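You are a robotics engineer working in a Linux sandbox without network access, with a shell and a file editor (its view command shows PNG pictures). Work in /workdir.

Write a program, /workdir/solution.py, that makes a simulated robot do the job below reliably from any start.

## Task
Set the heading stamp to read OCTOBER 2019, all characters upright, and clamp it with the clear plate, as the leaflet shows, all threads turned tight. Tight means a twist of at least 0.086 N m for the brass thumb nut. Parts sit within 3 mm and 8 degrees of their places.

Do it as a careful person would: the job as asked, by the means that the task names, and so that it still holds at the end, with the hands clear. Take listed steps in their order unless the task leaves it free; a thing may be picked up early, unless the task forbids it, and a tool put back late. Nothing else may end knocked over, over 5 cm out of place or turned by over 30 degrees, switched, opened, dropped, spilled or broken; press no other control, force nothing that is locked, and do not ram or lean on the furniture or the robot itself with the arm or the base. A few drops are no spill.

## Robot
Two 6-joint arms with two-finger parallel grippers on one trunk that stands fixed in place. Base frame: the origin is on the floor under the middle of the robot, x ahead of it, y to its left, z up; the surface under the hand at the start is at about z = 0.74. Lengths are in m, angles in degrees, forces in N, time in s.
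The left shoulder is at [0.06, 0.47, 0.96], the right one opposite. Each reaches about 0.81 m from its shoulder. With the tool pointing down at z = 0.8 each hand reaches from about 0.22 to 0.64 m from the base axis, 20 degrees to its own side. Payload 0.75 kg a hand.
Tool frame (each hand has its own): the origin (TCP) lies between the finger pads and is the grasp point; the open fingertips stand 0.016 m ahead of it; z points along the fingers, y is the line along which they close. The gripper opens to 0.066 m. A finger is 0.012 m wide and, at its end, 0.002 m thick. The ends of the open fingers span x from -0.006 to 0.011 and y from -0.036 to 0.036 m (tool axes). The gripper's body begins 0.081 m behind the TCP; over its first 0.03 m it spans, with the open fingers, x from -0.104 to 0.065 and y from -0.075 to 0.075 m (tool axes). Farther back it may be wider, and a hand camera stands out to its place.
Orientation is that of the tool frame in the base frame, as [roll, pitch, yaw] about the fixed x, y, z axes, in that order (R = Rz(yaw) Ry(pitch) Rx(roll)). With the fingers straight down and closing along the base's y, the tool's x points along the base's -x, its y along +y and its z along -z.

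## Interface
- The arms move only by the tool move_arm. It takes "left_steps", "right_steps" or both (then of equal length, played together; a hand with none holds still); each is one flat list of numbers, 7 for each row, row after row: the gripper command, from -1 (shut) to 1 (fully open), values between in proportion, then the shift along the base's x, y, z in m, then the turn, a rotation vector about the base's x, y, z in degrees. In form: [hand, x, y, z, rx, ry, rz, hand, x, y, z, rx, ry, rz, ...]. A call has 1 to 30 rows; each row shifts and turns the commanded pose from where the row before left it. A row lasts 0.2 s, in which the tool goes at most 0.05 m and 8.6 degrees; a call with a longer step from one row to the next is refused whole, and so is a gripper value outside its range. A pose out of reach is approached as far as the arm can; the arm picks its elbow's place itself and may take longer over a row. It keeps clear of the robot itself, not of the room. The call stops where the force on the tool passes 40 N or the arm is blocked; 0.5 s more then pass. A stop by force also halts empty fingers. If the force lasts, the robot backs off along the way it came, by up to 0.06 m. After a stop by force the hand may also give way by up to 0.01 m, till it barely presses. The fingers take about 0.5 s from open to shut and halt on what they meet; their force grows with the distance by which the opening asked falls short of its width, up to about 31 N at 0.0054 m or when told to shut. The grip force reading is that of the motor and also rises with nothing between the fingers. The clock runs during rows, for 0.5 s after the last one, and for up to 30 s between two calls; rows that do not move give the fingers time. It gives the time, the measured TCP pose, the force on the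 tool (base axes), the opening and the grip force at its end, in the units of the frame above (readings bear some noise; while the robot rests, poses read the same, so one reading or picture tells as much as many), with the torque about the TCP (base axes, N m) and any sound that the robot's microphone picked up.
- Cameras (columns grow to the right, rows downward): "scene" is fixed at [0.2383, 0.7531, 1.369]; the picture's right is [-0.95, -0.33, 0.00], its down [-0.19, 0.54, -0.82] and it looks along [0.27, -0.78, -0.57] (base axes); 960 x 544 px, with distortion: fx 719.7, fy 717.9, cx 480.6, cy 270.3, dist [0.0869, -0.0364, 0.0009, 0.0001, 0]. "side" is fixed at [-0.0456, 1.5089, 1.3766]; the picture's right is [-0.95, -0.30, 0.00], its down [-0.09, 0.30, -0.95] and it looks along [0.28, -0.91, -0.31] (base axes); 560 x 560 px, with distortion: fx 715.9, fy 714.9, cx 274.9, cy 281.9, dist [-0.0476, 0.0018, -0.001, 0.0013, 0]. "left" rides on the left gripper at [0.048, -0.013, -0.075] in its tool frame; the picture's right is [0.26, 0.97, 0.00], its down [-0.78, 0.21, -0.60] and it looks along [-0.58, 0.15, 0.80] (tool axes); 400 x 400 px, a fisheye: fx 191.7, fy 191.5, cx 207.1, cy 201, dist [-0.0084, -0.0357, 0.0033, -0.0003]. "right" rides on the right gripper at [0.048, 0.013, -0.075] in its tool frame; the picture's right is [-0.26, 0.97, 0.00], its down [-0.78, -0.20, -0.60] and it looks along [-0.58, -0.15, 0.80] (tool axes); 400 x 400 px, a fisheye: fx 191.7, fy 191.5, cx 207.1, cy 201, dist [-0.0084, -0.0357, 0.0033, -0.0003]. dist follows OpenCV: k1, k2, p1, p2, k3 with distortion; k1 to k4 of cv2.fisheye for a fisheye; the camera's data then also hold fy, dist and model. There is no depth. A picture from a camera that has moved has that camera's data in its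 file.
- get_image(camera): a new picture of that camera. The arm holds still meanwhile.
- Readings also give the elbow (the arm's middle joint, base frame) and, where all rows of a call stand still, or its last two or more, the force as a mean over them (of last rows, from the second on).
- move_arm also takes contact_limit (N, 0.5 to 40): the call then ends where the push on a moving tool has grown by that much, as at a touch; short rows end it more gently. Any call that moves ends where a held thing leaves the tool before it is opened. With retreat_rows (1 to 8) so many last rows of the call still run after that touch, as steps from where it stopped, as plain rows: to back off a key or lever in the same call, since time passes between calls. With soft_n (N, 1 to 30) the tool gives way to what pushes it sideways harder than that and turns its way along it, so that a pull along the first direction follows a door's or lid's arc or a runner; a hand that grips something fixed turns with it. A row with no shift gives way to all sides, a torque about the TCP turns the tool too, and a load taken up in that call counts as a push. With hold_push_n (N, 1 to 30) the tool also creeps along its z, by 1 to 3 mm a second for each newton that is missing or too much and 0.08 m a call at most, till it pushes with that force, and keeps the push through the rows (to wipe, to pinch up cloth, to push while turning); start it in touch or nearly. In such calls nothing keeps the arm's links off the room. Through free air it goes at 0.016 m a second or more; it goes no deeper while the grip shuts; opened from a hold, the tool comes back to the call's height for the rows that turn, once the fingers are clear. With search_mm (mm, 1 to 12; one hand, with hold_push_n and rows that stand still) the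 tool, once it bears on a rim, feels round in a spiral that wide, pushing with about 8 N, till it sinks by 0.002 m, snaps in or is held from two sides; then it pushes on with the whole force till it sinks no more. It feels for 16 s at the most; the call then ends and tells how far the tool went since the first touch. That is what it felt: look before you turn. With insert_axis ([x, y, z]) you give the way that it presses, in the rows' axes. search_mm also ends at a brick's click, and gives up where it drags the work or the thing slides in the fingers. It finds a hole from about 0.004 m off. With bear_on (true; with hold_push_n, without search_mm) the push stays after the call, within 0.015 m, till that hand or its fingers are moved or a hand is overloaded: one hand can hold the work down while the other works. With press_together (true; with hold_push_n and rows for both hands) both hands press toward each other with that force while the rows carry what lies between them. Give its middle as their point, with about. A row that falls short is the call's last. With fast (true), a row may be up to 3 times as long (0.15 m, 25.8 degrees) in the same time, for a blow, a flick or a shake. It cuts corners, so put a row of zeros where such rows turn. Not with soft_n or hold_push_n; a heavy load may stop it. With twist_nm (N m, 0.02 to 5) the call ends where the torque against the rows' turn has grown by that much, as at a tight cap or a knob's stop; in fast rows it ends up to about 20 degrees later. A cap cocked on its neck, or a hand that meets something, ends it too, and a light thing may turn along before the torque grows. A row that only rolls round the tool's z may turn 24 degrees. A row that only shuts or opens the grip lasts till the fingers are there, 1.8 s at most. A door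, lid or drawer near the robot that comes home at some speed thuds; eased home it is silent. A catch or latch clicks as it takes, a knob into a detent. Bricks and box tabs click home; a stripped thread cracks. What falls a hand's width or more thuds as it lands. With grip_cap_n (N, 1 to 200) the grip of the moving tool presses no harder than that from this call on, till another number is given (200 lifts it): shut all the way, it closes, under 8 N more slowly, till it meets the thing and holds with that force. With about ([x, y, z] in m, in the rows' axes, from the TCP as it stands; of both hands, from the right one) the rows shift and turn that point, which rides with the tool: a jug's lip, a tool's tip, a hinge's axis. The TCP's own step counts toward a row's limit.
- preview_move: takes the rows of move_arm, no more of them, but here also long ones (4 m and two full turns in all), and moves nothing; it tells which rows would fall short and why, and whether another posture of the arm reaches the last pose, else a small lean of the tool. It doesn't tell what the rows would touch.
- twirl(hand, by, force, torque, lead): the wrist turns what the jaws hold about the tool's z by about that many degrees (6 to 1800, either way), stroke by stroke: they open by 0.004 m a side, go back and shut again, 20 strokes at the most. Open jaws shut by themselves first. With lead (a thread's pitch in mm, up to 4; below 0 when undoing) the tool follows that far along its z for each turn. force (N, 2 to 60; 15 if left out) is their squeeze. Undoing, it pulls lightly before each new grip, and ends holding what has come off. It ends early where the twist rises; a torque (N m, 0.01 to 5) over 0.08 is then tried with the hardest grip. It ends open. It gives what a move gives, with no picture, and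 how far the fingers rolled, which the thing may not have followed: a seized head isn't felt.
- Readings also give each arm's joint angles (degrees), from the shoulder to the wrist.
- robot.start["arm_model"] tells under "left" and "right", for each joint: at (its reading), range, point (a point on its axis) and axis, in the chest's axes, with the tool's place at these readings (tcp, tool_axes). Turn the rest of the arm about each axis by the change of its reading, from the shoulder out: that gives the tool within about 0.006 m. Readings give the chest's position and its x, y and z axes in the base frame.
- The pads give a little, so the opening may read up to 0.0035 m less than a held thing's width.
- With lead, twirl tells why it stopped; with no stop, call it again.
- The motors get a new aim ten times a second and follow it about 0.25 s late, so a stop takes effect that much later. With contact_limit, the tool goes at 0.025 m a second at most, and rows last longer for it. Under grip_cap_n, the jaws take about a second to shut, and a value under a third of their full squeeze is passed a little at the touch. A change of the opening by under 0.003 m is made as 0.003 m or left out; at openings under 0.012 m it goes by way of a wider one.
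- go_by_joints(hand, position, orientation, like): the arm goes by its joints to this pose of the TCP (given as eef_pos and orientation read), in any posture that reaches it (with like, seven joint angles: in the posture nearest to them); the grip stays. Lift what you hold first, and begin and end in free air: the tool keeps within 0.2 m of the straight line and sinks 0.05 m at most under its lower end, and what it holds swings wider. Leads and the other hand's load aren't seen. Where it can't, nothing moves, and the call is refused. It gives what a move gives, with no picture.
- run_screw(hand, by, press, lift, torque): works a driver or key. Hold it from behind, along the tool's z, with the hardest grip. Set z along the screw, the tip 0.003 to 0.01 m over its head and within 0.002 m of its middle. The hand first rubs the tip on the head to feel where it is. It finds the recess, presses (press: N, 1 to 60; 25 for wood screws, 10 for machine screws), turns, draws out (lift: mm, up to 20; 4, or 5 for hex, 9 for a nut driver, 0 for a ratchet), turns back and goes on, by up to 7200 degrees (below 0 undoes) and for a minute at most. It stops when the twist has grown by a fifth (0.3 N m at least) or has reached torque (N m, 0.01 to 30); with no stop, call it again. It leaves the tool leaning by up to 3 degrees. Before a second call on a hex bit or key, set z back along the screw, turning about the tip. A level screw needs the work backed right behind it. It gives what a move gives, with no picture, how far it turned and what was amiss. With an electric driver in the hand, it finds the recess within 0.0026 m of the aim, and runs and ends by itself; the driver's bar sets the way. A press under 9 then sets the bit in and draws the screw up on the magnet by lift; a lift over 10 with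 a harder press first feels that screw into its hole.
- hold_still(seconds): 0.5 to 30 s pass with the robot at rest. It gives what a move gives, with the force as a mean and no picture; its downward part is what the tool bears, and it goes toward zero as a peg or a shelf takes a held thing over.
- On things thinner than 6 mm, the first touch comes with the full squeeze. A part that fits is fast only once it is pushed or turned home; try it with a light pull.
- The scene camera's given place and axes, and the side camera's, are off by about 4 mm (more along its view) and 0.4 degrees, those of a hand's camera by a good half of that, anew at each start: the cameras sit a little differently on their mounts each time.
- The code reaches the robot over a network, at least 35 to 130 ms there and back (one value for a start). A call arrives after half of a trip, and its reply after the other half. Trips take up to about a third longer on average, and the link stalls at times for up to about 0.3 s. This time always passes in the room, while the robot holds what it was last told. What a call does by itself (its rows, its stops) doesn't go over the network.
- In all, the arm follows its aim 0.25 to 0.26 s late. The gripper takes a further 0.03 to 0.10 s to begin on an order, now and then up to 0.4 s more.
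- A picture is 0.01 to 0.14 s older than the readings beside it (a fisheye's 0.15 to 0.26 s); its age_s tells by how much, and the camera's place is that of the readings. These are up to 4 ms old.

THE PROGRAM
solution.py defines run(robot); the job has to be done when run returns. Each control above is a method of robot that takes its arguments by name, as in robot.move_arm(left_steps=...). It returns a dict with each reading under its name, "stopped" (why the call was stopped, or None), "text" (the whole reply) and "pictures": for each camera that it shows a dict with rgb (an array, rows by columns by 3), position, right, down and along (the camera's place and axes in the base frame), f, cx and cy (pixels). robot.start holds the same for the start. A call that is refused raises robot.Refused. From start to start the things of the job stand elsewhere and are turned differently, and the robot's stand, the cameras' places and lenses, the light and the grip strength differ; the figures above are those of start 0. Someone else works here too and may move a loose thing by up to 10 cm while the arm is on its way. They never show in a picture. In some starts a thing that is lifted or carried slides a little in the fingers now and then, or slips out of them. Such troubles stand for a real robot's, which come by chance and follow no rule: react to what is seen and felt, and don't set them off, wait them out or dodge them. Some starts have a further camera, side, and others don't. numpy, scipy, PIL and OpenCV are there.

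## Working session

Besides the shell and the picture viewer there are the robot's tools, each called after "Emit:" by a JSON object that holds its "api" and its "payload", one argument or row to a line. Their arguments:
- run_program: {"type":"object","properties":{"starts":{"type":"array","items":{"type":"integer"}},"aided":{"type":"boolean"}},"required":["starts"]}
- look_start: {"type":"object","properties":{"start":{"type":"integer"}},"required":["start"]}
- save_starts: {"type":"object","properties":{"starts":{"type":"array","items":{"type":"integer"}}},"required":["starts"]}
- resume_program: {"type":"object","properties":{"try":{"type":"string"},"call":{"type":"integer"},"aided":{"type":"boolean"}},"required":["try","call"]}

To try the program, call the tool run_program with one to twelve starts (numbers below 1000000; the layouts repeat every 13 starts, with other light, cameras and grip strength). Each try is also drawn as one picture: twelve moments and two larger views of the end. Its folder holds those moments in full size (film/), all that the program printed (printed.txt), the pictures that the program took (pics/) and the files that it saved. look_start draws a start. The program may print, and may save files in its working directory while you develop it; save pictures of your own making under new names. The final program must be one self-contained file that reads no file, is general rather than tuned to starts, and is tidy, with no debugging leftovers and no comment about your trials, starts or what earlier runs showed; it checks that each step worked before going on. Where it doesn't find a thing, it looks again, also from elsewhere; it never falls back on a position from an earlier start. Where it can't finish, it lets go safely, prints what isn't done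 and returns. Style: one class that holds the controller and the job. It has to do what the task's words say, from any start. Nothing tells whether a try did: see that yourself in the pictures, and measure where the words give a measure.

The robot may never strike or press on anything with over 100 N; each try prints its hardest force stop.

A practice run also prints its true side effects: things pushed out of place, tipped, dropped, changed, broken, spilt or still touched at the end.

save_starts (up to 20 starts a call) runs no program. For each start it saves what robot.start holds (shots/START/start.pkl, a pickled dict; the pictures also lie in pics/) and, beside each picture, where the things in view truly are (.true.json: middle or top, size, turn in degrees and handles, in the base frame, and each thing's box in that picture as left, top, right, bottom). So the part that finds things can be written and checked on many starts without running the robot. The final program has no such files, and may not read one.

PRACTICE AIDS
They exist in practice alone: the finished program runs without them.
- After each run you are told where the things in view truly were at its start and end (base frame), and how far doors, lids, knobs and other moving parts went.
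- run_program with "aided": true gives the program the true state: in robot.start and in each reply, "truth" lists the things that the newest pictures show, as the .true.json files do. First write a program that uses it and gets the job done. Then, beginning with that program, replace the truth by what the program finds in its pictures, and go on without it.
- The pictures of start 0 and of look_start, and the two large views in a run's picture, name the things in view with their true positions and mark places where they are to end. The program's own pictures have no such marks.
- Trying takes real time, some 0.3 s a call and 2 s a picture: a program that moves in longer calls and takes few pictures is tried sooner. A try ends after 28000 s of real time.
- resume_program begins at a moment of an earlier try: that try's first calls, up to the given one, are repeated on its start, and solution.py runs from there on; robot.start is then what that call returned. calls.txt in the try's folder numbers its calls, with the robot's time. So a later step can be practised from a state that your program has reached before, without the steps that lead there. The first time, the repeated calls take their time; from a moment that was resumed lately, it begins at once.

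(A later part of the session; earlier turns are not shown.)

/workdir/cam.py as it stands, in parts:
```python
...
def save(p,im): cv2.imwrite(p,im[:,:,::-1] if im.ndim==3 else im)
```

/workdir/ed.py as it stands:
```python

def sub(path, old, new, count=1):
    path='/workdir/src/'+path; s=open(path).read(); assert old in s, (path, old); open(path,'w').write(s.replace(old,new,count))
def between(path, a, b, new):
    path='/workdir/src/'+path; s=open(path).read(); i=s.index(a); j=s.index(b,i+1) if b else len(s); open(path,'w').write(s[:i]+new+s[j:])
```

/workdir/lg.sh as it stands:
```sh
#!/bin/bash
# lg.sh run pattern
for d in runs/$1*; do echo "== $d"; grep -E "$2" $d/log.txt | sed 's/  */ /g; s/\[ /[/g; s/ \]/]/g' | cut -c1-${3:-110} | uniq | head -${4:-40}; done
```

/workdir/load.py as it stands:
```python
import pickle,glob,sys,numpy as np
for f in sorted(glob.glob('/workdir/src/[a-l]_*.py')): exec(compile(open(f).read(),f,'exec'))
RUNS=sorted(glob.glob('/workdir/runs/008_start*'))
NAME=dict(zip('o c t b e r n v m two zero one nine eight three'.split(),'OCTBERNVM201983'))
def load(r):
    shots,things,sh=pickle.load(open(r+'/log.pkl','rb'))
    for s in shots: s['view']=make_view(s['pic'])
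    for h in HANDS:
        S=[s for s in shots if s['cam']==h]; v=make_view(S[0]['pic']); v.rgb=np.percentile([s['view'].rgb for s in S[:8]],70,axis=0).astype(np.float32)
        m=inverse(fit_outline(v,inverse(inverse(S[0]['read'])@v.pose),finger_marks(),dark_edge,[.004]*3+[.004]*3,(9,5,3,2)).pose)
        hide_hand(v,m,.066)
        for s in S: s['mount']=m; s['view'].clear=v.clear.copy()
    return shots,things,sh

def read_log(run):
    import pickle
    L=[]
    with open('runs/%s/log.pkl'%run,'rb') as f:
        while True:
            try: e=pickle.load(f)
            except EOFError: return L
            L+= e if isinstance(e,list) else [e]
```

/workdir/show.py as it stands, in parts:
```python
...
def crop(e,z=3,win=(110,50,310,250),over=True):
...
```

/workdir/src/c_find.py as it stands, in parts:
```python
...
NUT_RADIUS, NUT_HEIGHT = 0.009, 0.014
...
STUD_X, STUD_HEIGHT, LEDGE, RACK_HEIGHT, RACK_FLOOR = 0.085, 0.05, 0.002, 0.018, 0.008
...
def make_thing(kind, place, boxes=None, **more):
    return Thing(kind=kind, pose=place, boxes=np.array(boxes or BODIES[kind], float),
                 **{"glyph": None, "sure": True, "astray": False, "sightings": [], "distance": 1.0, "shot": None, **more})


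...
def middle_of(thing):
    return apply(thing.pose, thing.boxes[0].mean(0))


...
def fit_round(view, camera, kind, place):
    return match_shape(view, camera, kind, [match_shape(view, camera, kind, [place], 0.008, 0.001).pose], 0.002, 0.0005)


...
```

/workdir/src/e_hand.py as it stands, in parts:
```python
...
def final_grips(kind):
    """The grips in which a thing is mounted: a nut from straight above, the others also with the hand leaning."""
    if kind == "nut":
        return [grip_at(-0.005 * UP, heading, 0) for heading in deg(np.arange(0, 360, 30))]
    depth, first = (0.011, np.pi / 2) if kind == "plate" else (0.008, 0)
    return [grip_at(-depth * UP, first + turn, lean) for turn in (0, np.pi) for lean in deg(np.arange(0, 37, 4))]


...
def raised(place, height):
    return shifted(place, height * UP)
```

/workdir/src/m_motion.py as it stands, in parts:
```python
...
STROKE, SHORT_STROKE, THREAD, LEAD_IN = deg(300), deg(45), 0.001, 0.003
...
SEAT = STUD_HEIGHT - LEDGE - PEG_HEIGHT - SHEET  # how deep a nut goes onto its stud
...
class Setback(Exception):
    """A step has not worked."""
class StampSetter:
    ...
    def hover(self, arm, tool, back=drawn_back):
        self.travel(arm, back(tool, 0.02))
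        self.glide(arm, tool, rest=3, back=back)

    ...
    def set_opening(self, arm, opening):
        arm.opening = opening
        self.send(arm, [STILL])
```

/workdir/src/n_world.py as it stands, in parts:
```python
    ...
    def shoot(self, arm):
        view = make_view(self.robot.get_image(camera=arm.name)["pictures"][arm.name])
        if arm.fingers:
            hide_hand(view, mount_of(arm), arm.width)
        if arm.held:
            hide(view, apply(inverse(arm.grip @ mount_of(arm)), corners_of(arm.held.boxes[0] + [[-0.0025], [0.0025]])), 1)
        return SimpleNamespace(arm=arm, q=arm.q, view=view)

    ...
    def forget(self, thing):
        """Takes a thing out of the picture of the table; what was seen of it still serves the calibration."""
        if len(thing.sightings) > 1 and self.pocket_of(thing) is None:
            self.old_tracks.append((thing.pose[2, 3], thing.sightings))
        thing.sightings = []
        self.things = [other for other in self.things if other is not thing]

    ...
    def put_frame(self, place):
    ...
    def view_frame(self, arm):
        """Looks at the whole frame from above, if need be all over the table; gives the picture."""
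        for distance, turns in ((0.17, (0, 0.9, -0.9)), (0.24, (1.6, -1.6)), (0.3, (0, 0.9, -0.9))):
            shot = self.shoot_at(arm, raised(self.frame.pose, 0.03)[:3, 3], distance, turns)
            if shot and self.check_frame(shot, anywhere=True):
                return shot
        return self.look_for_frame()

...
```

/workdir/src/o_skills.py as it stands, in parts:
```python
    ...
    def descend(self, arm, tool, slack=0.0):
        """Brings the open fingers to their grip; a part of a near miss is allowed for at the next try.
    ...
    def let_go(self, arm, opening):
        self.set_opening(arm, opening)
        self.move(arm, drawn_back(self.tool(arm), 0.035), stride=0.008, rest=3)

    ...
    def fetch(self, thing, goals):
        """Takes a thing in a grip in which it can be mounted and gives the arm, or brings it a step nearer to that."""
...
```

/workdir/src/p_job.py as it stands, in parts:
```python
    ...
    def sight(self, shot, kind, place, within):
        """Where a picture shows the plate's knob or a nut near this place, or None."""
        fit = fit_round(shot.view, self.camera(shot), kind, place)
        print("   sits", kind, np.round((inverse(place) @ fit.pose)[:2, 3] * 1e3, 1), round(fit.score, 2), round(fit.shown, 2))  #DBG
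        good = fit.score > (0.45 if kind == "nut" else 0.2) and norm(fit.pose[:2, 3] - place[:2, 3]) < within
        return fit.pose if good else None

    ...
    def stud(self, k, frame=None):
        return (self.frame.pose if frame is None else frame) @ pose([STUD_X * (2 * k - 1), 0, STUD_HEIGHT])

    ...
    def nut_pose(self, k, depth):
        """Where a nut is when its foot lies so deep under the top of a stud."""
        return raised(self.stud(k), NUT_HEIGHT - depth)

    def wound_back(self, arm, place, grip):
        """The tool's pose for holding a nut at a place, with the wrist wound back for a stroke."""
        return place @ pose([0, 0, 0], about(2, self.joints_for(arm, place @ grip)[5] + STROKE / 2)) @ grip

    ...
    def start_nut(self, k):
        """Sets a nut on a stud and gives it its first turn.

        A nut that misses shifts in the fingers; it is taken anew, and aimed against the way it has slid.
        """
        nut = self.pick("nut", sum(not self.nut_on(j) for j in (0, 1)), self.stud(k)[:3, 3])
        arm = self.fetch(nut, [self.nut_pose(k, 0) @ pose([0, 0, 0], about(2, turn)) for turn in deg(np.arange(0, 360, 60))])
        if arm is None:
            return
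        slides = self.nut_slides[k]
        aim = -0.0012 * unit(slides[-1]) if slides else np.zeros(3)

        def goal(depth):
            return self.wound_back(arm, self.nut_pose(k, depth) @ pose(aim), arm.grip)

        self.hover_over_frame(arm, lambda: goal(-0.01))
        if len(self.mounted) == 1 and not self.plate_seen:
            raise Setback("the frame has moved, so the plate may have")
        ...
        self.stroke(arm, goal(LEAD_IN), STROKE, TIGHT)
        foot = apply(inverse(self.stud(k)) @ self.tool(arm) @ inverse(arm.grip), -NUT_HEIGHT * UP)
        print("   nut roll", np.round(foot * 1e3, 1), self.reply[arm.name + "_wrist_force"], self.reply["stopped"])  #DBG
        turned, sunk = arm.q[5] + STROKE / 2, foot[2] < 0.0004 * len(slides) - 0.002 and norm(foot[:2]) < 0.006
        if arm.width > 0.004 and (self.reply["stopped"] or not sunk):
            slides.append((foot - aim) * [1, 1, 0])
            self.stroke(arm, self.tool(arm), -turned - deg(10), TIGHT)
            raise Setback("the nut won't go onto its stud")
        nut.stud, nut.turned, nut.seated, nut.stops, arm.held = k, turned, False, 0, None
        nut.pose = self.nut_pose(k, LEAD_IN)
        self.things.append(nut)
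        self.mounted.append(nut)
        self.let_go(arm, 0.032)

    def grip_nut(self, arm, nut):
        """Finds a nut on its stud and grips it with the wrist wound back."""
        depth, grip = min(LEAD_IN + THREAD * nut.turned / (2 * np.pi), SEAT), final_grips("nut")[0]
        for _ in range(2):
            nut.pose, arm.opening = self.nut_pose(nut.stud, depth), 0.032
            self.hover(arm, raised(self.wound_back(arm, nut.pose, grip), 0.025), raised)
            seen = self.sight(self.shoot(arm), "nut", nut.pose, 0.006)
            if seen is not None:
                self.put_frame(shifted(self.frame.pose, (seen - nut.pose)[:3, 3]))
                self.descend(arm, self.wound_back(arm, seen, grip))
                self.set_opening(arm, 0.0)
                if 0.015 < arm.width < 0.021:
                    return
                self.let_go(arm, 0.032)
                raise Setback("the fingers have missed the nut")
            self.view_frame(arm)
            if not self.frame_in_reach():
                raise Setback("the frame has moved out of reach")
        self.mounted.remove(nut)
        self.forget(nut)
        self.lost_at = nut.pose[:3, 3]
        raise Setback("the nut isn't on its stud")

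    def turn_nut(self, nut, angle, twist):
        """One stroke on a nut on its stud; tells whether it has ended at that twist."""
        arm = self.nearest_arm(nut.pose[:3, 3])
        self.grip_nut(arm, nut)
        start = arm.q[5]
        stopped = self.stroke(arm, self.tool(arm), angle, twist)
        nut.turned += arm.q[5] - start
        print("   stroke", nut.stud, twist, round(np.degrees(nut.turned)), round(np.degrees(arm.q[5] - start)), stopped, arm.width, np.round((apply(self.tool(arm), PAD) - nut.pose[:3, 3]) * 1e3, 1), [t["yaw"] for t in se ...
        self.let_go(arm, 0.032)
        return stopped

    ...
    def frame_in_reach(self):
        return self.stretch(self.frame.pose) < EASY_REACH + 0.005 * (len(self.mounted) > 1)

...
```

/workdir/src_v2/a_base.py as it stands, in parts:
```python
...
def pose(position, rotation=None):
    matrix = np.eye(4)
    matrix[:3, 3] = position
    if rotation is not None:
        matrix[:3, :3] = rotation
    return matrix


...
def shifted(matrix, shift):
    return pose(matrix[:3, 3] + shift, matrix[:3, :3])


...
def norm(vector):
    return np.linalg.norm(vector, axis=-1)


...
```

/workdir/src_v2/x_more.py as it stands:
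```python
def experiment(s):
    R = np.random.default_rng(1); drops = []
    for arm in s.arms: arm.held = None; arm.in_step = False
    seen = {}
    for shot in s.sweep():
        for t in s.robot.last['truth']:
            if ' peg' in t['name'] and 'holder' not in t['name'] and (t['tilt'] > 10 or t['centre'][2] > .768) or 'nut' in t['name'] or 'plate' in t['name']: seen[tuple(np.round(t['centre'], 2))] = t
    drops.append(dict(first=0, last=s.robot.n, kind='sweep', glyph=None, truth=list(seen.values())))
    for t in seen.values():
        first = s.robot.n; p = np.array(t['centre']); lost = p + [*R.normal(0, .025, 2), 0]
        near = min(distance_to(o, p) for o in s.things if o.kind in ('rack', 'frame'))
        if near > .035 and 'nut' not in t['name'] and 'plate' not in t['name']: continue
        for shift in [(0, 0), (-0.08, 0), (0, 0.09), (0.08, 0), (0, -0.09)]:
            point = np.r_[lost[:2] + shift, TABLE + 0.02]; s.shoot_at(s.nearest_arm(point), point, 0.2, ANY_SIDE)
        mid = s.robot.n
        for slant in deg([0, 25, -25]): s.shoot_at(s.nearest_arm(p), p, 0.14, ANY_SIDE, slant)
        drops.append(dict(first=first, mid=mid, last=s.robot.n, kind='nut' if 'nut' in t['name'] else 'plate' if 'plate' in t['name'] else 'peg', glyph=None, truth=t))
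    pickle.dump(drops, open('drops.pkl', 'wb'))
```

```bash
cd /workdir; ./lg.sh 063 "Setback|Done|Not done|Traceback|plate s|sits plate|peak|text" 170 200
```

```text
== runs/063_start312
[90] text move_arm ['the right tool went since the first touch: [0.0001, 0.0002, -0.0002]']
[121] text move_arm ['the right tool went since the first touch: [0.0002, 0.0003, -0.0001]']
[151] text move_arm ['the right tool went since the first touch: [0.0002, 0.0002, -0.0002]']
[180] text move_arm ['the right tool went since the first touch: [0.0001, 0.0002, -0.0004]']
[209] text move_arm ['the right tool went since the first touch: [0.0002, 0.0002, -0.0002]']
[243] text move_arm ['the right tool went since the first touch: [-0.0002, -0.0013, -0.0125]']
[277] text move_arm ['the right tool went since the first touch: [0.0001, -0.0002, -0.0006]']
[305] text move_arm ['the right tool went since the first touch: [0.0001, 0.0, -0.0001]']
[320] text move_arm ['the right tool went since the first touch: [0.0004, 0.0006, -0.0001]']
[337] text move_arm ['the right tool went since the first touch: [0.0003, 0.0006, -0.0002]']
[368] text move_arm ['the right tool went since the first touch: [0.0, 0.0002, -0.0121]']
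[401] text move_arm ['the right tool went since the first touch: [-0.0006, -0.0004, -0.0142]']
[401] plate search [-1. -0.3 -0.3] it sank and bears again, or is held from two sides; the commanded pose is now the measured one
[404] sits plate [-0.5 -0.1] 0.5 1.0
[412] text move_arm ['stopped in row 7 (right hand): the held thing left the tool; the commanded pose is now the measured one']
[412] Setback: the right arm has stopped: stopped in row 7 (right hand): the held thing left the tool; the commanded pose is now the measured one
[587] text move_arm ['stopped in row 29 (right hand): the torque grew by the amount asked; the commanded pose is now the measured one']
[598] text move_arm ['stopped in row 13 (right hand): the torque grew by the amount asked; the commanded pose is now the measured one']
[608] text move_arm ['stopped in row 3 (right hand): the torque grew by the amount asked; the commanded pose is now the measured one']
[618] text move_arm ['stopped in row 5 (right hand): the torque grew by the amount asked; the commanded pose is now the measured one']
[628] text move_arm ['stopped in row 3 (right hand): the torque grew by the amount asked; the commanded pose is now the measured one']
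[638] text move_arm ['stopped in row 2 (right hand): the torque grew by the amount asked; the commanded pose is now the measured one']
[644] sits plate [-0.8 0.5] 0.45 1.0
[646] Done.
[646] peak MB 227 cpu 107
== runs/063_start315
[89] text move_arm ['the right tool went since the first touch: [-0.0027, -0.0022, -0.0134]']
[123] text move_arm ['the right tool went since the first touch: [0.0003, 0.0004, -0.0001]']
[152] text move_arm ['the right tool went since the first touch: [-0.0015, -0.001, -0.0124]']
[185] text move_arm ['the right tool went since the first touch: [0.0007, -0.0002, -0.0122]']
[219] text move_arm ['the right tool went since the first touch: [-0.0011, -0.0006, -0.0121]']
[250] text move_arm ['the right tool went since the first touch: [0.0, 0.0, -0.0002]']
[279] text move_arm ['the right tool went since the first touch: [0.0003, -0.0011, -0.0124]']
[294] text move_arm ['the right tool went since the first touch: [0.0001, 0.0, -0.0002]']
[309] text move_arm ['the right tool went since the first touch: [-0.0004, -0.001, -0.0126]']
[324] text move_arm ['the right tool went since the first touch: [0.0002, 0.0003, -0.0002]']
[344] text move_arm ['the right tool went since the first touch: [-0.0005, -0.0001, -0.0104]']
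[376] plate seat 0.6
[379] sits plate [-0.2 0.5] 0.57 0.99
[562] text move_arm ['stopped in row 27 (right hand): the torque grew by the amount asked; the commanded pose is now the measured one']
[572] text move_arm ['stopped in row 5 (right hand): the torque grew by the amount asked; the commanded pose is now the measured one']
[582] text move_arm ['stopped in row 3 (right hand): the torque grew by the amount asked; the commanded pose is now the measured one']
[592] text move_arm ['stopped in row 4 (right hand): the torque grew by the amount asked; the commanded pose is now the measured one']
[602] text move_arm ['stopped in row 3 (right hand): the torque grew by the amount asked; the commanded pose is now the measured one']
[612] text move_arm ['stopped in row 4 (right hand): the torque grew by the amount asked; the commanded pose is now the measured one']
[618] sits plate [-0.2 0.5] 0.51 1.0
[622] Done.
[622] peak MB 227 cpu 79
== runs/063_start318
[73] text move_arm ['the left tool went since the first touch: [-0.001, 0.0016, -0.0127]']
[89] text move_arm ['the right tool went since the first touch: [0.0, -0.0006, -0.0119]']
[105] text move_arm ['the right tool went since the first touch: [-0.0005, -0.0007, -0.0121]']
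[138] text move_arm ['the right tool went since the first touch: [0.0003, 0.0002, -0.0003]']
[170] text move_arm ['the right tool went since the first touch: [-0.0014, -0.0004, -0.0129]']
[203] text move_arm ['the right tool went since the first touch: [-0.0012, -0.0009, -0.0123]']
[234] text move_arm ['the right tool went since the first touch: [-0.0013, -0.0011, -0.0121]']
[261] text move_arm ['the right tool went since the first touch: [0.0002, 0.0, -0.0002]']
[277] text move_arm ['the right tool went since the first touch: [0.0003, 0.0005, -0.0002]']
[292] text move_arm ['the right tool went since the first touch: [-0.0014, -0.0008, -0.0122]']
[319] text move_arm ['the right tool went since the first touch: [0.0002, 0.0001, -0.0001]']
[335] Setback: the plate isn't where it was
[361] plate seat 0.5
[364] sits plate [0.4 0.3] 0.71 1.0
[525] text move_arm ['stopped in row 21 (right hand): the torque grew by the amount asked; the commanded pose is now the measured one']
[535] text move_arm ['stopped in row 23 (right hand): the torque grew by the amount asked; the commanded pose is now the measured one']
[545] text move_arm ['stopped in row 3 (right hand): the torque grew by the amount asked; the commanded pose is now the measured one']
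[555] text move_arm ['stopped in row 5 (right hand): the torque grew by the amount asked; the commanded pose is now the measured one']
[565] text move_arm ['stopped in row 3 (right hand): the torque grew by the amount asked; the commanded pose is now the measured one']
[575] text move_arm ['stopped in row 6 (right hand): the torque grew by the amount asked; the commanded pose is now the measured one']
[585] text move_arm ['stopped in row 3 (right hand): the torque grew by the amount asked; the commanded pose is now the measured one']
[591] sits plate [0.1 -0.2] 0.7 1.0
[593] Done.
[593] peak MB 234 cpu 112
== runs/063_start319
[120] text move_arm ['the right tool went since the first touch: [-0.0007, -0.0002, -0.0126]']
[135] text move_arm ['the right tool went since the first touch: [0.0001, 0.0002, -0.0005]']
[164] text move_arm ['the right tool went since the first touch: [0.0001, 0.0003, -0.0005]']
[195] text move_arm ['the right tool went since the first touch: [-0.0011, -0.0021, -0.0133]']
[210] text move_arm ['the right tool went since the first touch: [-0.0007, -0.0013, -0.0122]']
[239] text move_arm ['the right tool went since the first touch: [0.0002, 0.0001, -0.0005]']
[256] text move_arm ['the right tool went since the first touch: [-0.0013, -0.0021, -0.0132]']
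[271] text move_arm ['the right tool went since the first touch: [0.0001, 0.0003, -0.0005]']
[288] text move_arm ['the right tool went since the first touch: [0.0005, 0.0004, -0.0003]']
[303] text move_arm ['the right tool went since the first touch: [0.0003, 0.0002, -0.0004]']
[318] text move_arm ['the right tool went since the first touch: [-0.0012, -0.0019, -0.0128]']
[349] plate seat -0.3
[352] sits plate [-0.1 0.5] 0.56 0.99
[518] text move_arm ['stopped in row 27 (right hand): the torque grew by the amount asked; the commanded pose is now the measured one']
[528] text move_arm ['stopped in row 3 (right hand): the torque grew by the amount asked; the commanded pose is now the measured one']
[538] text move_arm ['stopped in row 3 (right hand): the torque grew by the amount asked; the commanded pose is now the measured one']
[556] text move_arm ['stopped in row 3 (right hand): the torque grew by the amount asked; the commanded pose is now the measured one']
[566] text move_arm ['stopped in row 3 (right hand): the torque grew by the amount asked; the commanded pose is now the measured one']
[576] text move_arm ['stopped in row 3 (right hand): the torque grew by the amount asked; the commanded pose is now the measured one']
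[582] sits plate [0.2 -0.] 0.49 1.0
[584] Done.
[584] peak MB 228 cpu 74
== runs/063_start322
[123] text move_arm ['the left tool went since the first touch: [-0.0021, 0.0009, -0.0163]']
[139] text move_arm ['the left tool went since the first touch: [-0.0009, 0.0005, -0.012]']
[154] text move_arm ['the left tool went since the first touch: [-0.0004, 0.0002, -0.0123]']
[189] text move_arm ['the right tool went since the first touch: [-0.0009, -0.0009, -0.0124]']
[206] text move_arm ['the left tool went since the first touch: [-0.0005, 0.002, -0.0009]']
[226] text move_arm ['the left tool went since the first touch: [-0.0018, 0.0053, -0.001]']
[255] text move_arm ['the left tool went since the first touch: [-0.0011, 0.0011, -0.0136]']
[288] text move_arm ['the left tool went since the first touch: [-0.0012, 0.0003, -0.0122]']
[323] text move_arm ['the left tool went since the first touch: [-0.0017, 0.0003, -0.0109]']
[354] text move_arm ['the left tool went since the first touch: [-0.0019, 0.0017, -0.0014]']
[361] text move_arm ['the left tool went since the first touch: [0.0006, 0.0, -0.0027]']
[361] Setback: the peg won't go into its pocket
[383] text move_arm ['the left tool went since the first touch: [-0.0004, 0.0005, -0.0127]']
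[412] text move_arm ['the left tool went since the first touch: [-0.0003, -0.0002, -0.0005]']
[461] plate seat -0.1
[464] sits plate [-0.6 0.8] 0.62 0.99
[477] sits plate [-0.4 0.4] 0.42 1.0
[570] text move_arm ['stopped in row 6 (right hand): the held thing left the tool; the commanded pose is now the measured one']
[570] Setback: the right arm has stopped: stopped in row 6 (right hand): the held thing left the tool; the commanded pose is now the measured one
[583] text move_arm ['stopped in row 12 (right hand): the held thing left the tool; the commanded pose is now the measured one']
[583] Setback: the right arm has stopped: stopped in row 12 (right hand): the held thing left the tool; the commanded pose is now the measured one
[623] Setback: the nut won't go onto its stud
[715] text move_arm ['stopped in row 28 (left hand): the torque grew by the amount asked; the commanded pose is now the measured one']
[730] text move_arm ['stopped in row 8 (left hand): the torque grew by the amount asked; the commanded pose is now the measured one']
[740] text move_arm ['stopped in row 3 (left hand): the torque grew by the amount asked; the commanded pose is now the measured one']
[750] text move_arm ['stopped in row 5 (left hand): the torque grew by the amount asked; the commanded pose is now the measured one']
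[760] text move_arm ['stopped in row 3 (left hand): the torque grew by the amount asked; the commanded pose is now the measured one']
[774] Setback: the nut isn't on its stud
[780] Setback: no way is free for the hand
[782] Setback: no way is free for the hand
[784] Setback: no way is free for the hand
[786] Setback: no way is free for the hand
[788] Setback: no way is free for the hand
[790] Setback: no way is free for the hand
[792] Setback: no way is free for the hand
[794] Setback: no way is free for the hand
[796] Setback: no way is free for the hand
[798] Setback: no way is free for the hand
[800] Setback: no way is free for the hand
[802] Setback: no way is free for the hand
[804] Setback: no way is free for the hand
[806] Not done: starting nut 1, and what follows it.
[806] peak MB 227 cpu 206
== runs/063_start323
[78] text move_arm ['the right tool went since the first touch: [0.0003, 0.0004, -0.0005]']
[106] text move_arm ['the right tool went since the first touch: [0.0004, 0.0003, -0.0004]']
[139] text move_arm ['the right tool went since the first touch: [0.0002, -0.001, -0.0126]']
[154] text move_arm ['the right tool went since the first touch: [-0.0003, -0.001, -0.0122]']
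[185] text move_arm ['the right tool went since the first touch: [0.0001, -0.0014, -0.013]']
[214] text move_arm ['the right tool went since the first touch: [0.0003, 0.0004, -0.0002]']
[249] text move_arm ['the right tool went since the first touch: [0.0003, 0.0001, -0.0004]']
[264] text move_arm ['the right tool went since the first touch: [-0.0003, -0.0008, -0.0123]']
[279] text move_arm ['the right tool went since the first touch: [0.0002, 0.0, -0.0007]']
[294] text move_arm ['the right tool went since the first touch: [0.0002, 0.0001, -0.0005]']
[309] text move_arm ['the right tool went since the first touch: [-0.0005, -0.0016, -0.0133]']
[340] plate seat -0.4
[343] sits plate [-0.4 0.5] 0.54 1.0
[514] text move_arm ['stopped in row 23 (right hand): the torque grew by the amount asked; the commanded pose is now the measured one']
[524] text move_arm ['stopped in row 22 (right hand): the torque grew by the amount asked; the commanded pose is now the measured one']
[534] text move_arm ['stopped in row 3 (right hand): the torque grew by the amount asked; the commanded pose is now the measured one']
[544] text move_arm ['stopped in row 6 (right hand): the torque grew by the amount asked; the commanded pose is now the measured one']
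[554] text move_arm ['stopped in row 3 (right hand): the torque grew by the amount asked; the commanded pose is now the measured one']
[564] text move_arm ['stopped in row 6 (right hand): the torque grew by the amount asked; the commanded pose is now the measured one']
[574] text move_arm ['stopped in row 5 (right hand): the torque grew by the amount asked; the commanded pose is now the measured one']
[584] text move_arm ['stopped in row 3 (right hand): the torque grew by the amount asked; the commanded pose is now the measured one']
[590] sits plate [0.4 -0.8] 0.52 1.0
[592] Done.
[592] peak MB 227 cpu 59
== runs/063_start326
[111] text move_arm ['the right tool went since the first touch: [0.0004, 0.0005, -0.0005]']
[131] text move_arm ['the right tool went since the first touch: [-0.0003, -0.0004, -0.012]']
[146] text move_arm ['the right tool went since the first touch: [-0.0023, 0.0004, -0.001]']
[180] text move_arm ['the right tool went since the first touch: [-0.004, -0.0045, -0.0141]']
[195] text move_arm ['the right tool went since the first touch: [-0.0017, 0.0005, -0.0011]']
[227] text move_arm ['the right tool went since the first touch: [-0.0017, -0.0007, -0.0129]']
[262] text move_arm ['the right tool went since the first touch: [0.0003, 0.0, -0.0003]']
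[277] text move_arm ['the right tool went since the first touch: [0.0002, -0.0006, -0.0121]']
[292] text move_arm ['the right tool went since the first touch: [-0.0006, -0.0016, -0.0141]']
[307] text move_arm ['the right tool went since the first touch: [-0.0015, -0.0008, -0.0125]']
[356] text move_arm ['the right tool went since the first touch: [0.0003, -0.0002, -0.0008]']
[391] text move_arm ['the right tool went since the first touch: [-0.0013, -0.0041, -0.0114]']
[391] plate search [0.7 0.1 -1.9] it sank and bears again, or is held from two sides; the commanded pose is now the measured one
[394] sits plate [-0.1 0.5] 0.57 1.0
[558] text move_arm ['stopped in row 23 (right hand): the torque grew by the amount asked; the commanded pose is now the measured one']
[568] text move_arm ['stopped in row 14 (right hand): the torque grew by the amount asked; the commanded pose is now the measured one']
[578] text move_arm ['stopped in row 5 (right hand): the torque grew by the amount asked; the commanded pose is now the measured one']
[607] text move_arm ['stopped in row 3 (right hand): the torque grew by the amount asked; the commanded pose is now the measured one']
[628] text move_arm ['stopped in row 6 (right hand): the torque grew by the amount asked; the commanded pose is now the measured one']
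[638] text move_arm ['stopped in row 6 (right hand): the torque grew by the amount asked; the commanded pose is now the measured one']
[648] text move_arm ['stopped in row 3 (right hand): the torque grew by the amount asked; the commanded pose is now the measured one']
[666] text move_arm ['stopped in row 5 (right hand): the torque grew by the amount asked; the commanded pose is now the measured one']
[676] text move_arm ['stopped in row 6 (right hand): the torque grew by the amount asked; the commanded pose is now the measured one']
[694] text move_arm ['stopped in row 3 (right hand): the torque grew by the amount asked; the commanded pose is now the measured one']
[700] sits plate [-0.3 0.2] 0.56 1.0
[702] Done.
[702] peak MB 227 cpu 86
== runs/063_start327
[93] text move_arm ['the left tool went since the first touch: [-0.0024, -0.0003, -0.0133]']
[108] text move_arm ['the left tool went since the first touch: [-0.0004, 0.002, -0.0003]']
[146] Setback: the fingers don't get down to their grip
[162] Setback: the fingers don't get down to their grip
[194] text move_arm ['the left tool went since the first touch: [-0.0001, 0.0, -0.0005]']
[209] text move_arm ['the left tool went since the first touch: [-0.0011, 0.0008, -0.0126]']
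[243] text move_arm ['the left tool went since the first touch: [-0.0016, 0.0012, -0.0127]']
[259] text move_arm ['the left tool went since the first touch: [-0.0017, 0.0011, -0.0113]']
[295] text move_arm ['the right tool went since the first touch: [0.0011, -0.0001, -0.0123]']
[328] text move_arm ['the right tool went since the first touch: [-0.0006, -0.0007, -0.0123]']
[362] text move_arm ['the right tool went since the first touch: [-0.0026, -0.002, -0.0123]']
[378] text move_arm ['the left tool went since the first touch: [0.0003, -0.0004, -0.0003]']
[390] Setback: things have moved around the peg
[418] text move_arm ['the left tool went since the first touch: [-0.0003, 0.0001, -0.0006]']
[438] text move_arm ['the right tool went since the first touch: [-0.0009, -0.0014, -0.0122]']
[454] text move_arm ['the right tool went since the first touch: [0.0002, 0.0003, -0.0003]']
[478] plate seat -0.1
[481] sits plate [-0.3 2.4] 0.61 1.0
[483] sits plate [-0.8 0.6] 0.27 1.0
[678] text move_arm ['stopped in row 5 (right hand): the torque grew by the amount asked; the commanded pose is now the measured one']
[689] text move_arm ['stopped in row 4 (left hand): the torque grew by the amount asked; the commanded pose is now the measured one']
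[713] text move_arm ['stopped in row 4 (right hand): the torque grew by the amount asked; the commanded pose is now the measured one']
[728] Setback: the nut isn't on its stud
[736] Setback: no way is free for the hand
[738] Setback: no way is free for the hand
[740] Setback: no way is free for the hand
[742] Setback: no way is free for the hand
[744] Setback: no way is free for the hand
[746] Setback: no way is free for the hand
[748] Setback: no way is free for the hand
[750] Setback: no way is free for the hand
[752] Setback: no way is free for the hand
[754] Setback: no way is free for the hand
[756] Setback: no way is free for the hand
[758] Setback: no way is free for the hand
[760] Not done: starting nut 1, and what follows it.
[760] peak MB 227 cpu 190
```

```bash
cd /workdir && awk -F'[][]' '$2>=735 && $2<=782' runs/063_start322/log.txt | cut -c1-170; echo; awk -F'[][]' '$2>=660 && $2<=738' runs/063_start327/log.txt | cut -c1-170; cat show.py
```

```text
[737]    sits nut [0.  0.7] 0.55 1.0
[737]    frame [0.  0.7] 0.0
[738]    descended [-0.1 -0.5  0.3]
[740]    text move_arm ['stopped in row 3 (left hand): the torque grew by the amount asked; the commanded pose is now the measured one']
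[740]    stroke 1 0.095 2262 4 True 0.0182 [-0.1 -1.5 -5.2] [] 
[742] tightening nut 1 1943.5
[744]    sync
[747]    sits nut [-0.  -0.7] 0.46 1.0
[747]    frame [-0.  -0.7] 0.0
[748]    descended [0.4 0.2 0.7]
[750]    text move_arm ['stopped in row 5 (left hand): the torque grew by the amount asked; the commanded pose is now the measured one']
[750]    stroke 0 0.095 2137 29 True 0.0175 [-0.1 -0.4 -4.7] [] 
[754]    sync
[757]    sits nut [0.2 0.7] 0.54 1.0
[757]    frame [0.2 0.7] 0.0
[758]    descended [-0.6 -0.1  0.4]
[760]    text move_arm ['stopped in row 3 (left hand): the torque grew by the amount asked; the commanded pose is now the measured one']
[760]    stroke 1 0.095 2280 18 True 0.0175 [-0.4  0.6 -5.4] [] 
[764]    sync
[767]    sits nut [-0.2 -0.1] 0.43 1.0
[769]    frame [-0.3 -0.2] -0.06
[772]    sits nut [-0.  -0.4] 0.44 1.0
[774]    frame [-0.2 -0.3] -0.03
[774] Setback: the nut isn't on its stud
[776]    frame [ 0.  -0.1] 0.0
[776]    loose nut True True 0 [0.369 0.192 0.765] 0 0.19 False
[778]    frame [0.3 0.4] -0.02
[778]    loose nut True True 1 [0.371 0.192 0.767] 120 0.14 True
[780]    frame [-0.4 -0.1] -0.07
[780]    loose nut True True 1 [0.37  0.192 0.767] 120 0.14 True
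[780] Setback: no way is free for the hand
[782]    frame [ 0.2 -0.1] -0.02
[782]    loose nut True True 1 [0.37  0.191 0.767] 105 0.14 True
[782] Setback: no way is free for the hand

[660]    sync
[664]    sits nut [ 0.3 -0. ] 0.63 1.0
[664]    frame [ 0.3 -0. ] 0.0
[665]    descended [0.3 1.6 2.4]
[668]    stroke 1 0.06 2051 254 False 0.0175 [ 0.4  1.6 -4.4] [] 
[670] seating nut 2 1755.1
[674]    sits nut [-0.2  2.2] 0.65 1.0
[674]    frame [-0.2  2.2] 0.0
[675]    descended [-0.1 -1.1  0.1]
[678]    text move_arm ['stopped in row 5 (right hand): the torque grew by the amount asked; the commanded pose is now the measured one']
[678]    stroke 1 0.06 2318 267 True 0.0175 [-1.2  0.5 -6.5] [] 
[680] seating nut 1 1783.8
[682]    sync
[686]    sits nut [ 1.2 -4.8] 0.55 1.0
[686]    frame [ 1.2 -4.8] 0.0
[687]    descended [1.3 0.5 2.2]
[689]    text move_arm ['stopped in row 4 (left hand): the torque grew by the amount asked; the commanded pose is now the measured one']
[689]    stroke 0 0.06 2072 21 True 0.018 [-0.2 -0.1 -3.2] [] 
[691] tightening nut 2 1806.7
[693]    sync
[697]    sits nut [-0.8  5.1] 0.68 1.0
[697]    frame [-0.8  5.1] 0.0
[698]    descended [-0.5  2.9  1.6]
[701]    descended [0.7 0.  0.1]
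[703]    stroke 1 0.095 2363 44 False 0.0165 [ 5.9 -4.5 -5.6] [] 
[707]    sync
[710]    sits nut [-0.2  0.2] 0.64 1.0
[710]    frame [-0.2  0.2] 0.0
[711]    descended [-1.8  0.4 -0.5]
[713]    text move_arm ['stopped in row 4 (right hand): the torque grew by the amount asked; the commanded pose is now the measured one']
[713]    stroke 1 0.095 2382 19 True 0.0175 [-0.4  0.1 -5.8] [] 
[715] tightening nut 1 1853.6
[717]    sync
[721]    sits nut [ 0.8 -4.7] 0.42 1.0
[723]    frame [ 0. -3.] 1.28
[726]    sits nut [0.8 0.1] 0.45 1.0
[728]    frame [-0.4 -0.3] -0.03
[728] Setback: the nut isn't on its stud
[730]    frame [0.2 0.2] 0.09
[730]    loose nut True True 0 [0.475 0.082 0.765] 0 0.19 False
[732]    frame [-0.2 -0.5] -0.09
[734]    frame [-0.2  0.4] -0.05
[734]    loose nut True True 0 [0.468 0.079 0.765] 0 0.14 True
[736]    frame [ 0.7 -0.1] -0.16
[736]    loose nut True True 0 [0.477 0.081 0.765] 0 0.14 True
[736] Setback: no way is free for the hand
[738]    frame [-0.3 -0. ] 0.01
[738]    loose nut True True 0 [0.475 0.081 0.765] 0 0.14 True
[738] Setback: no way is free for the hand
import sys,builtins,pickle
exec(open('load.py').read()); builtins.Thing=Thing
from plot import sheet
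def draw(im,view,pts,col,z,off):
    for p in project(view,pts): cv2.circle(im,tuple(np.int32(((p+.5)*z-.5-off)*4)),3,col,-1,cv2.LINE_AA,2)
def edges(box):
    c=corners_of(box); return np.vstack([np.linspace(a,b,int(norm(a-b)/.002)+2) for a,b in itertools.combinations(c,2) if (a!=b).sum()==1])
def crop(e,z=3,win=(110,50,310,250),over=True):
    v=e['view']; im=cv2.resize(v.rgb,None,fx=z,fy=z,interpolation=cv2.INTER_CUBIC)[win[1]*z:win[3]*z,win[0]*z:win[2]*z].copy(); off=np.array(win[:2])*z
    if over and e['mount'] is not None:
        cam=e['tool']@e['mount']
        for kind,g,P,boxes in e['things']:
            if kind=='frame':
                draw(im,v,apply(inverse(cam)@P,np.vstack([FRAME_RIM]+MOUTHS)[:,:3]),(255,0,0),z,off)
                draw(im,v,apply(inverse(cam)@P,[(x+.003*np.cos(a),.003*np.sin(a),STUD_HEIGHT) for x in(-STUD_X,STUD_X) for a in np.arange(8)*np.pi/4]),(255,0,255),z,off)
        if e['held']:
            for b in BODIES[e['held']]: draw(im,v,apply(inverse(e['mount'])@inverse(e['grip']),edges(np.array(b))),(0,0,255),z,off)
    cv2.putText(im,str(e['call']),(5,20),0,.6,(255,255,0),2); return im
if __name__=='__main__':
    L=read_log(sys.argv[1]); calls=[int(c) for c in sys.argv[2].split(',')]
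    z=int(sys.argv[3]) if len(sys.argv)>3 else 2; win=eval(sys.argv[4]) if len(sys.argv)>4 else (110,70,310,270); over=len(sys.argv)<6
    sheet([crop(e,z,win,over) for c in calls for e in L if e['call']==c],max(1,1300//(z*(win[2]-win[0]))),'a')
```

```bash
cd /workdir && grep -h "sits nut" runs/0[3-6]*_start*/log.txt | awk '{print $(NF-1)}' | sort -n | awk '{a[NR]=$1} END{print NR, a[1],a[2],a[3],a[4],a[5],a[6],a[7],a[8],a[9],a[10],a[15],a[20],a[30],a[50],a[int(NR/2)],a[NR]}'; cat load.py; cat > t60.py <<'EOF'
import sys,builtins
exec(open('load.py').read()); builtins.Thing=Thing
import re,glob
for run in sys.argv[1:]:
    txt=open(f'runs/{run}/log.txt').read()
    a=int(re.search(r'\[(\d+)\]    sits plate',txt).group(1)); b=int(re.search(r'\[(\d+)\]    nut peck',txt).group(1))
    out=[]
    for e in read_log(run):
        if a<=e['call']<b:
            cam=e['tool']@e['mount']; F=[P for k,g,P,_ in e['things'] if k=='frame'][0]
            for x in (-STUD_X,STUD_X):
                place=F@pose([x,0,STUD_HEIGHT+NUT_HEIGHT-0.003])
                if norm(place[:3,3]-cam[:3,3])<0.2:
                    v=SimpleNamespace(**vars(e['view'])); v.rgb=np.float32(v.rgb)
                    f=fit_round(v,cam,'nut',place)
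                    if f.shown>0.8: out.append((round(f.score,2),round(1e3*norm(f.pose[:2,3]-place[:2,3]))))
    print(run,out)
EOF
python3 t60.py $(cd runs; ls -d 063_* 058_*)
```

```text
1070 0.11 0.13 0.4 0.42 0.42 0.43 0.43 0.43 0.43 0.44 0.46 0.47 0.5 0.57 0.69 0.83
import pickle,glob,sys,numpy as np
for f in sorted(glob.glob('/workdir/src/[a-l]_*.py')): exec(compile(open(f).read(),f,'exec'))
RUNS=sorted(glob.glob('/workdir/runs/008_start*'))
NAME=dict(zip('o c t b e r n v m two zero one nine eight three'.split(),'OCTBERNVM201983'))
def load(r):
    shots,things,sh=pickle.load(open(r+'/log.pkl','rb'))
    for s in shots: s['view']=make_view(s['pic'])
    for h in HANDS:
        S=[s for s in shots if s['cam']==h]; v=make_view(S[0]['pic']); v.rgb=np.percentile([s['view'].rgb for s in S[:8]],70,axis=0).astype(np.float32)
        m=inverse(fit_outline(v,inverse(inverse(S[0]['read'])@v.pose),finger_marks(),dark_edge,[.004]*3+[.004]*3,(9,5,3,2)).pose)
        hide_hand(v,m,.066)
        for s in S: s['mount']=m; s['view'].clear=v.clear.copy()
    return shots,things,sh

def read_log(run):
    import pickle
    L=[]
    with open('runs/%s/log.pkl'%run,'rb') as f:
        while True:
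            try: e=pickle.load(f)
            except EOFError: return L
            L+= e if isinstance(e,list) else [e]
058_start313 [(np.float32(0.15), 5), (np.float32(0.15), 8), (np.float32(0.12), 10)]
058_start314 [(np.float32(0.09), 7), (np.float32(0.09), 11), (np.float32(0.1), 6), (np.float32(0.2), 3), (np.float32(0.1), 10), (np.float32(0.17), 7)]
058_start316 [(np.float32(0.11), 9), (np.float32(0.16), 7)]
058_start317 [(np.float32(0.14), 6), (np.float32(0.09), 8), (np.float32(0.1), 11), (np.float32(0.06), 11)]
058_start320 [(np.float32(0.15), 7), (np.float32(0.12), 8)]
058_start321 [(np.float32(0.13), 6), (np.float32(0.15), 7)]
058_start324 [(np.float32(0.15), 6), (np.float32(0.1), 7)]
058_start325 [(np.float32(0.14), 6), (np.float32(0.12), 7)]
063_start312 [(np.float32(0.14), 6), (np.float32(0.09), 6)]
063_start315 [(np.float32(0.14), 7), (np.float32(0.14), 5), (np.float32(0.16), 6), (np.float32(0.12), 14)]
063_start318 [(np.float32(0.12), 7), (np.float32(0.13), 7)]
063_start319 [(np.float32(0.11), 6), (np.float32(0.15), 6)]
063_start322 [(np.float32(0.12), 12), (np.float32(0.07), 10), (np.float32(0.11), 7), (np.float32(0.12), 2), (np.float32(0.16), 0), (np.float32(0.12), 5), (np.float32(0.15), 6)]
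063_start323 [(np.float32(0.12), 6), (np.float32(0.13), 6), (np.float32(0.13), 8), (np.float32(0.12), 10)]
063_start326 [(np.float32(0.12), 5), (np.float32(0.15), 8)]
063_start327 [(np.float32(0.08), 8), (np.float32(0.12), 6), (np.float32(0.19), 8), (np.float32(0.13), 2), (np.float32(0.07), 10), (np.float32(0.17), 8), (np.float32(0.1), 10)]
```

```bash
cd /workdir && python3 show.py 063_start322 757,767,772 3 "(140,110,280,250)" no && cp view/a.png view/b.png && python3 show.py 063_start327 710,721,726 3 "(140,110,280,250)" no && python3 -c "
from PIL import Image
a=Image.open('view/a.png');b=Image.open('view/b.png');c=Image.new('RGB',(a.width,a.height+b.height));c.paste(b,(0,0));c.paste(a,(0,b.height));c=c.crop((0,0,1260,840)).resize((1170,780));c.save('view/c.png');print(a.size)"
```

```text
(1260, 420)
```

View /workdir/view/c.png

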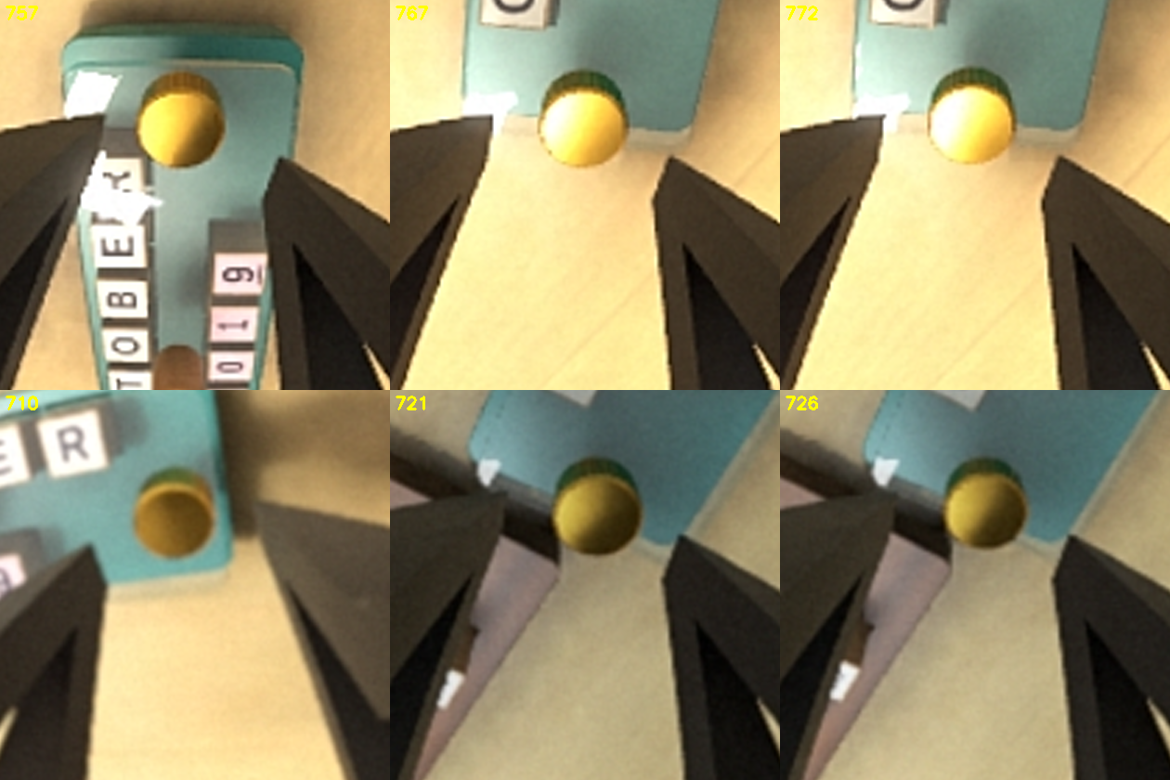

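```bash
cd /workdir && python3 - <<'EOF'
from ed import *
sub('p_job.py', '(0.45 if kind == "nut" else 0.2)', '(0.3 if kind == "nut" else 0.2)')
between('p_job.py', '    def grip_nut(self, arm, nut):', '    def turn_nut(', '''    def sight_nut(self, arm, nut, grip):
        """Hovers over a nut on its stud and corrects the frame's pose from it; tells whether it shows there."""
        depth = min(LEAD_IN + THREAD * nut.turned / (2 * np.pi), SEAT)
        nut.pose, arm.opening = self.nut_pose(nut.stud, depth), 0.032
        self.hover(arm, raised(self.wound_back(arm, nut.pose, grip), 0.025), raised)
        seen = self.sight(self.shoot(arm), "nut", nut.pose, 0.008)
        if seen is not None:
            self.put_frame(shifted(self.frame.pose, (seen - nut.pose)[:3, 3]))
        return seen is not None

    def grip_nut(self, arm, nut):
        """Grips a nut on its stud with the wrist wound back; one that is well on its thread need not show."""
        grip = final_grips("nut")[0]
        if not self.sight_nut(arm, nut, grip):
            self.view_frame(arm)
            if not self.frame_in_reach():
                raise Setback("the frame has moved out of reach")
            if not self.sight_nut(arm, nut, grip) and nut.turned < 3 * STROKE:
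                self.mounted.remove(nut)
                self.forget(nut)
                self.lost_at = nut.pose[:3, 3]
                raise Setback("the nut isn't on its stud")
        self.descend(arm, self.wound_back(arm, nut.pose, grip))
        self.set_opening(arm, 0.0)
        if not 0.015 < arm.width < 0.021:
            self.let_go(arm, 0.032)
            raise Setback("the fingers have missed the nut")

''')
sub('p_job.py', '''self.stud(k)[:3, 3])
        arm = self.fetch(nut,''', '''self.stud(k)[:3, 3])
        if norm((middle_of(nut) - self.stud(k)[:3, 3])[:2]) < 0.011:  # it has slipped out of the fingers onto the stud
            self.forget(nut)
            return self.note_started(k, 0.0)
        arm = self.fetch(nut,''')
sub('p_job.py', '''        nut.stud, nut.turned, nut.seated, nut.stops, arm.held = k, turned, False, 0, None
        nut.pose = self.nut_pose(k, LEAD_IN)
        self.things.append(nut)
        self.mounted.append(nut)
        self.let_go(arm, 0.032)
''', '''        arm.held = None
        self.note_started(k, turned)
        self.let_go(arm, 0.032)

    def note_started(self, k, turned):
        nut = make_thing("nut", self.nut_pose(k, LEAD_IN), stud=k, turned=turned, seated=False, stops=0)
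        self.things.append(nut)
        self.mounted.append(nut)
''')
EOF
awk -F'[][]' '$2>=108 && $2<=194' runs/063_start327/log.txt | cut -c1-170; echo;  awk -F'[][]' '$2>=380 && $2<=418' runs/063_start327/log.txt | cut -c1-170
```

```text
[108]    text move_arm ['the left tool went since the first touch: [-0.0004, 0.002, -0.0003]']
[108]    search [-1.4  0.3  2.4] 
[113]    sync
[123]    descended [ 1.5 -1.5  0.7]
[124]    took left peg C width 0.0147 lean 10 room 0.0
[128]    set down [0.3  0.04] [0.5 1.  0.1]
[138]    descended [5.3 1.3 2.5]
[141]    descended [3.9 3.7 2.9]
[144]    descended [3.1 3.7 1.8]
[146] Setback: the fingers don't get down to their grip
[154]    descended [4.8 0.5 3.8]
[157]    descended [ 2.9 -0.8  4.3]
[160]    descended [ 1.9 -4.4  5.7]
[162] Setback: the fingers don't get down to their grip
[170]    descended [-1.5  1.4  1. ]
[171]    took left peg O width 0.015 lean 0 room 0.001
[175]    set down [0.26 0.06] [ 0.2  0.6 -1.4]
[181]    descended [-0.7 -0.2 -0.3]
[182]    took left peg O width 0.015 lean 8 room 0.019
[187]    sync
[189]    frame [-10.8   0.2] 0.77
[193]    peck 0 8 [-1.1 -0.5  9.3] [-0.7, 0.1, 3.7]
[194]    text move_arm ['the left tool went since the first touch: [-0.0001, 0.0, -0.0005]']
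[194]    search [0.3 0.5 2.7] 

[381]    frame [-0.7 -0.4] -0.26
[383]    sync
[386]    frame [0.3 0.3] -0.33
[386] setting peg 9, 0 935.7
[390] Setback: things have moved around the peg
[392]    frame [ 1.  -0.6] -0.0
[396]    descended [-0.1 -1.2  1.8]
[397]    took right peg 0 width 0.015 lean 10 room 0.026
[400]    set down [0.4 0. ] [0.6 3.1 2.7]
[407]    descended [-1.3  3.5 -0.1]
[410]    descended [ 0.6 -0.5 -0.2]
[411]    took left peg 0 width 0.0147 lean 12 room 0.03
[413]    sync
[416]    frame [-0.7  0.4] -0.06
[416]    frame [-1.7 -0.3] -0.17
[417]    peck 8 12 [0.6 0.3 9.3] [-1.6, 0.9, 3.7]
[418]    text move_arm ['the left tool went since the first touch: [-0.0003, 0.0001, -0.0006]']
[418]    search [1.9 0.8 1.7] 
```

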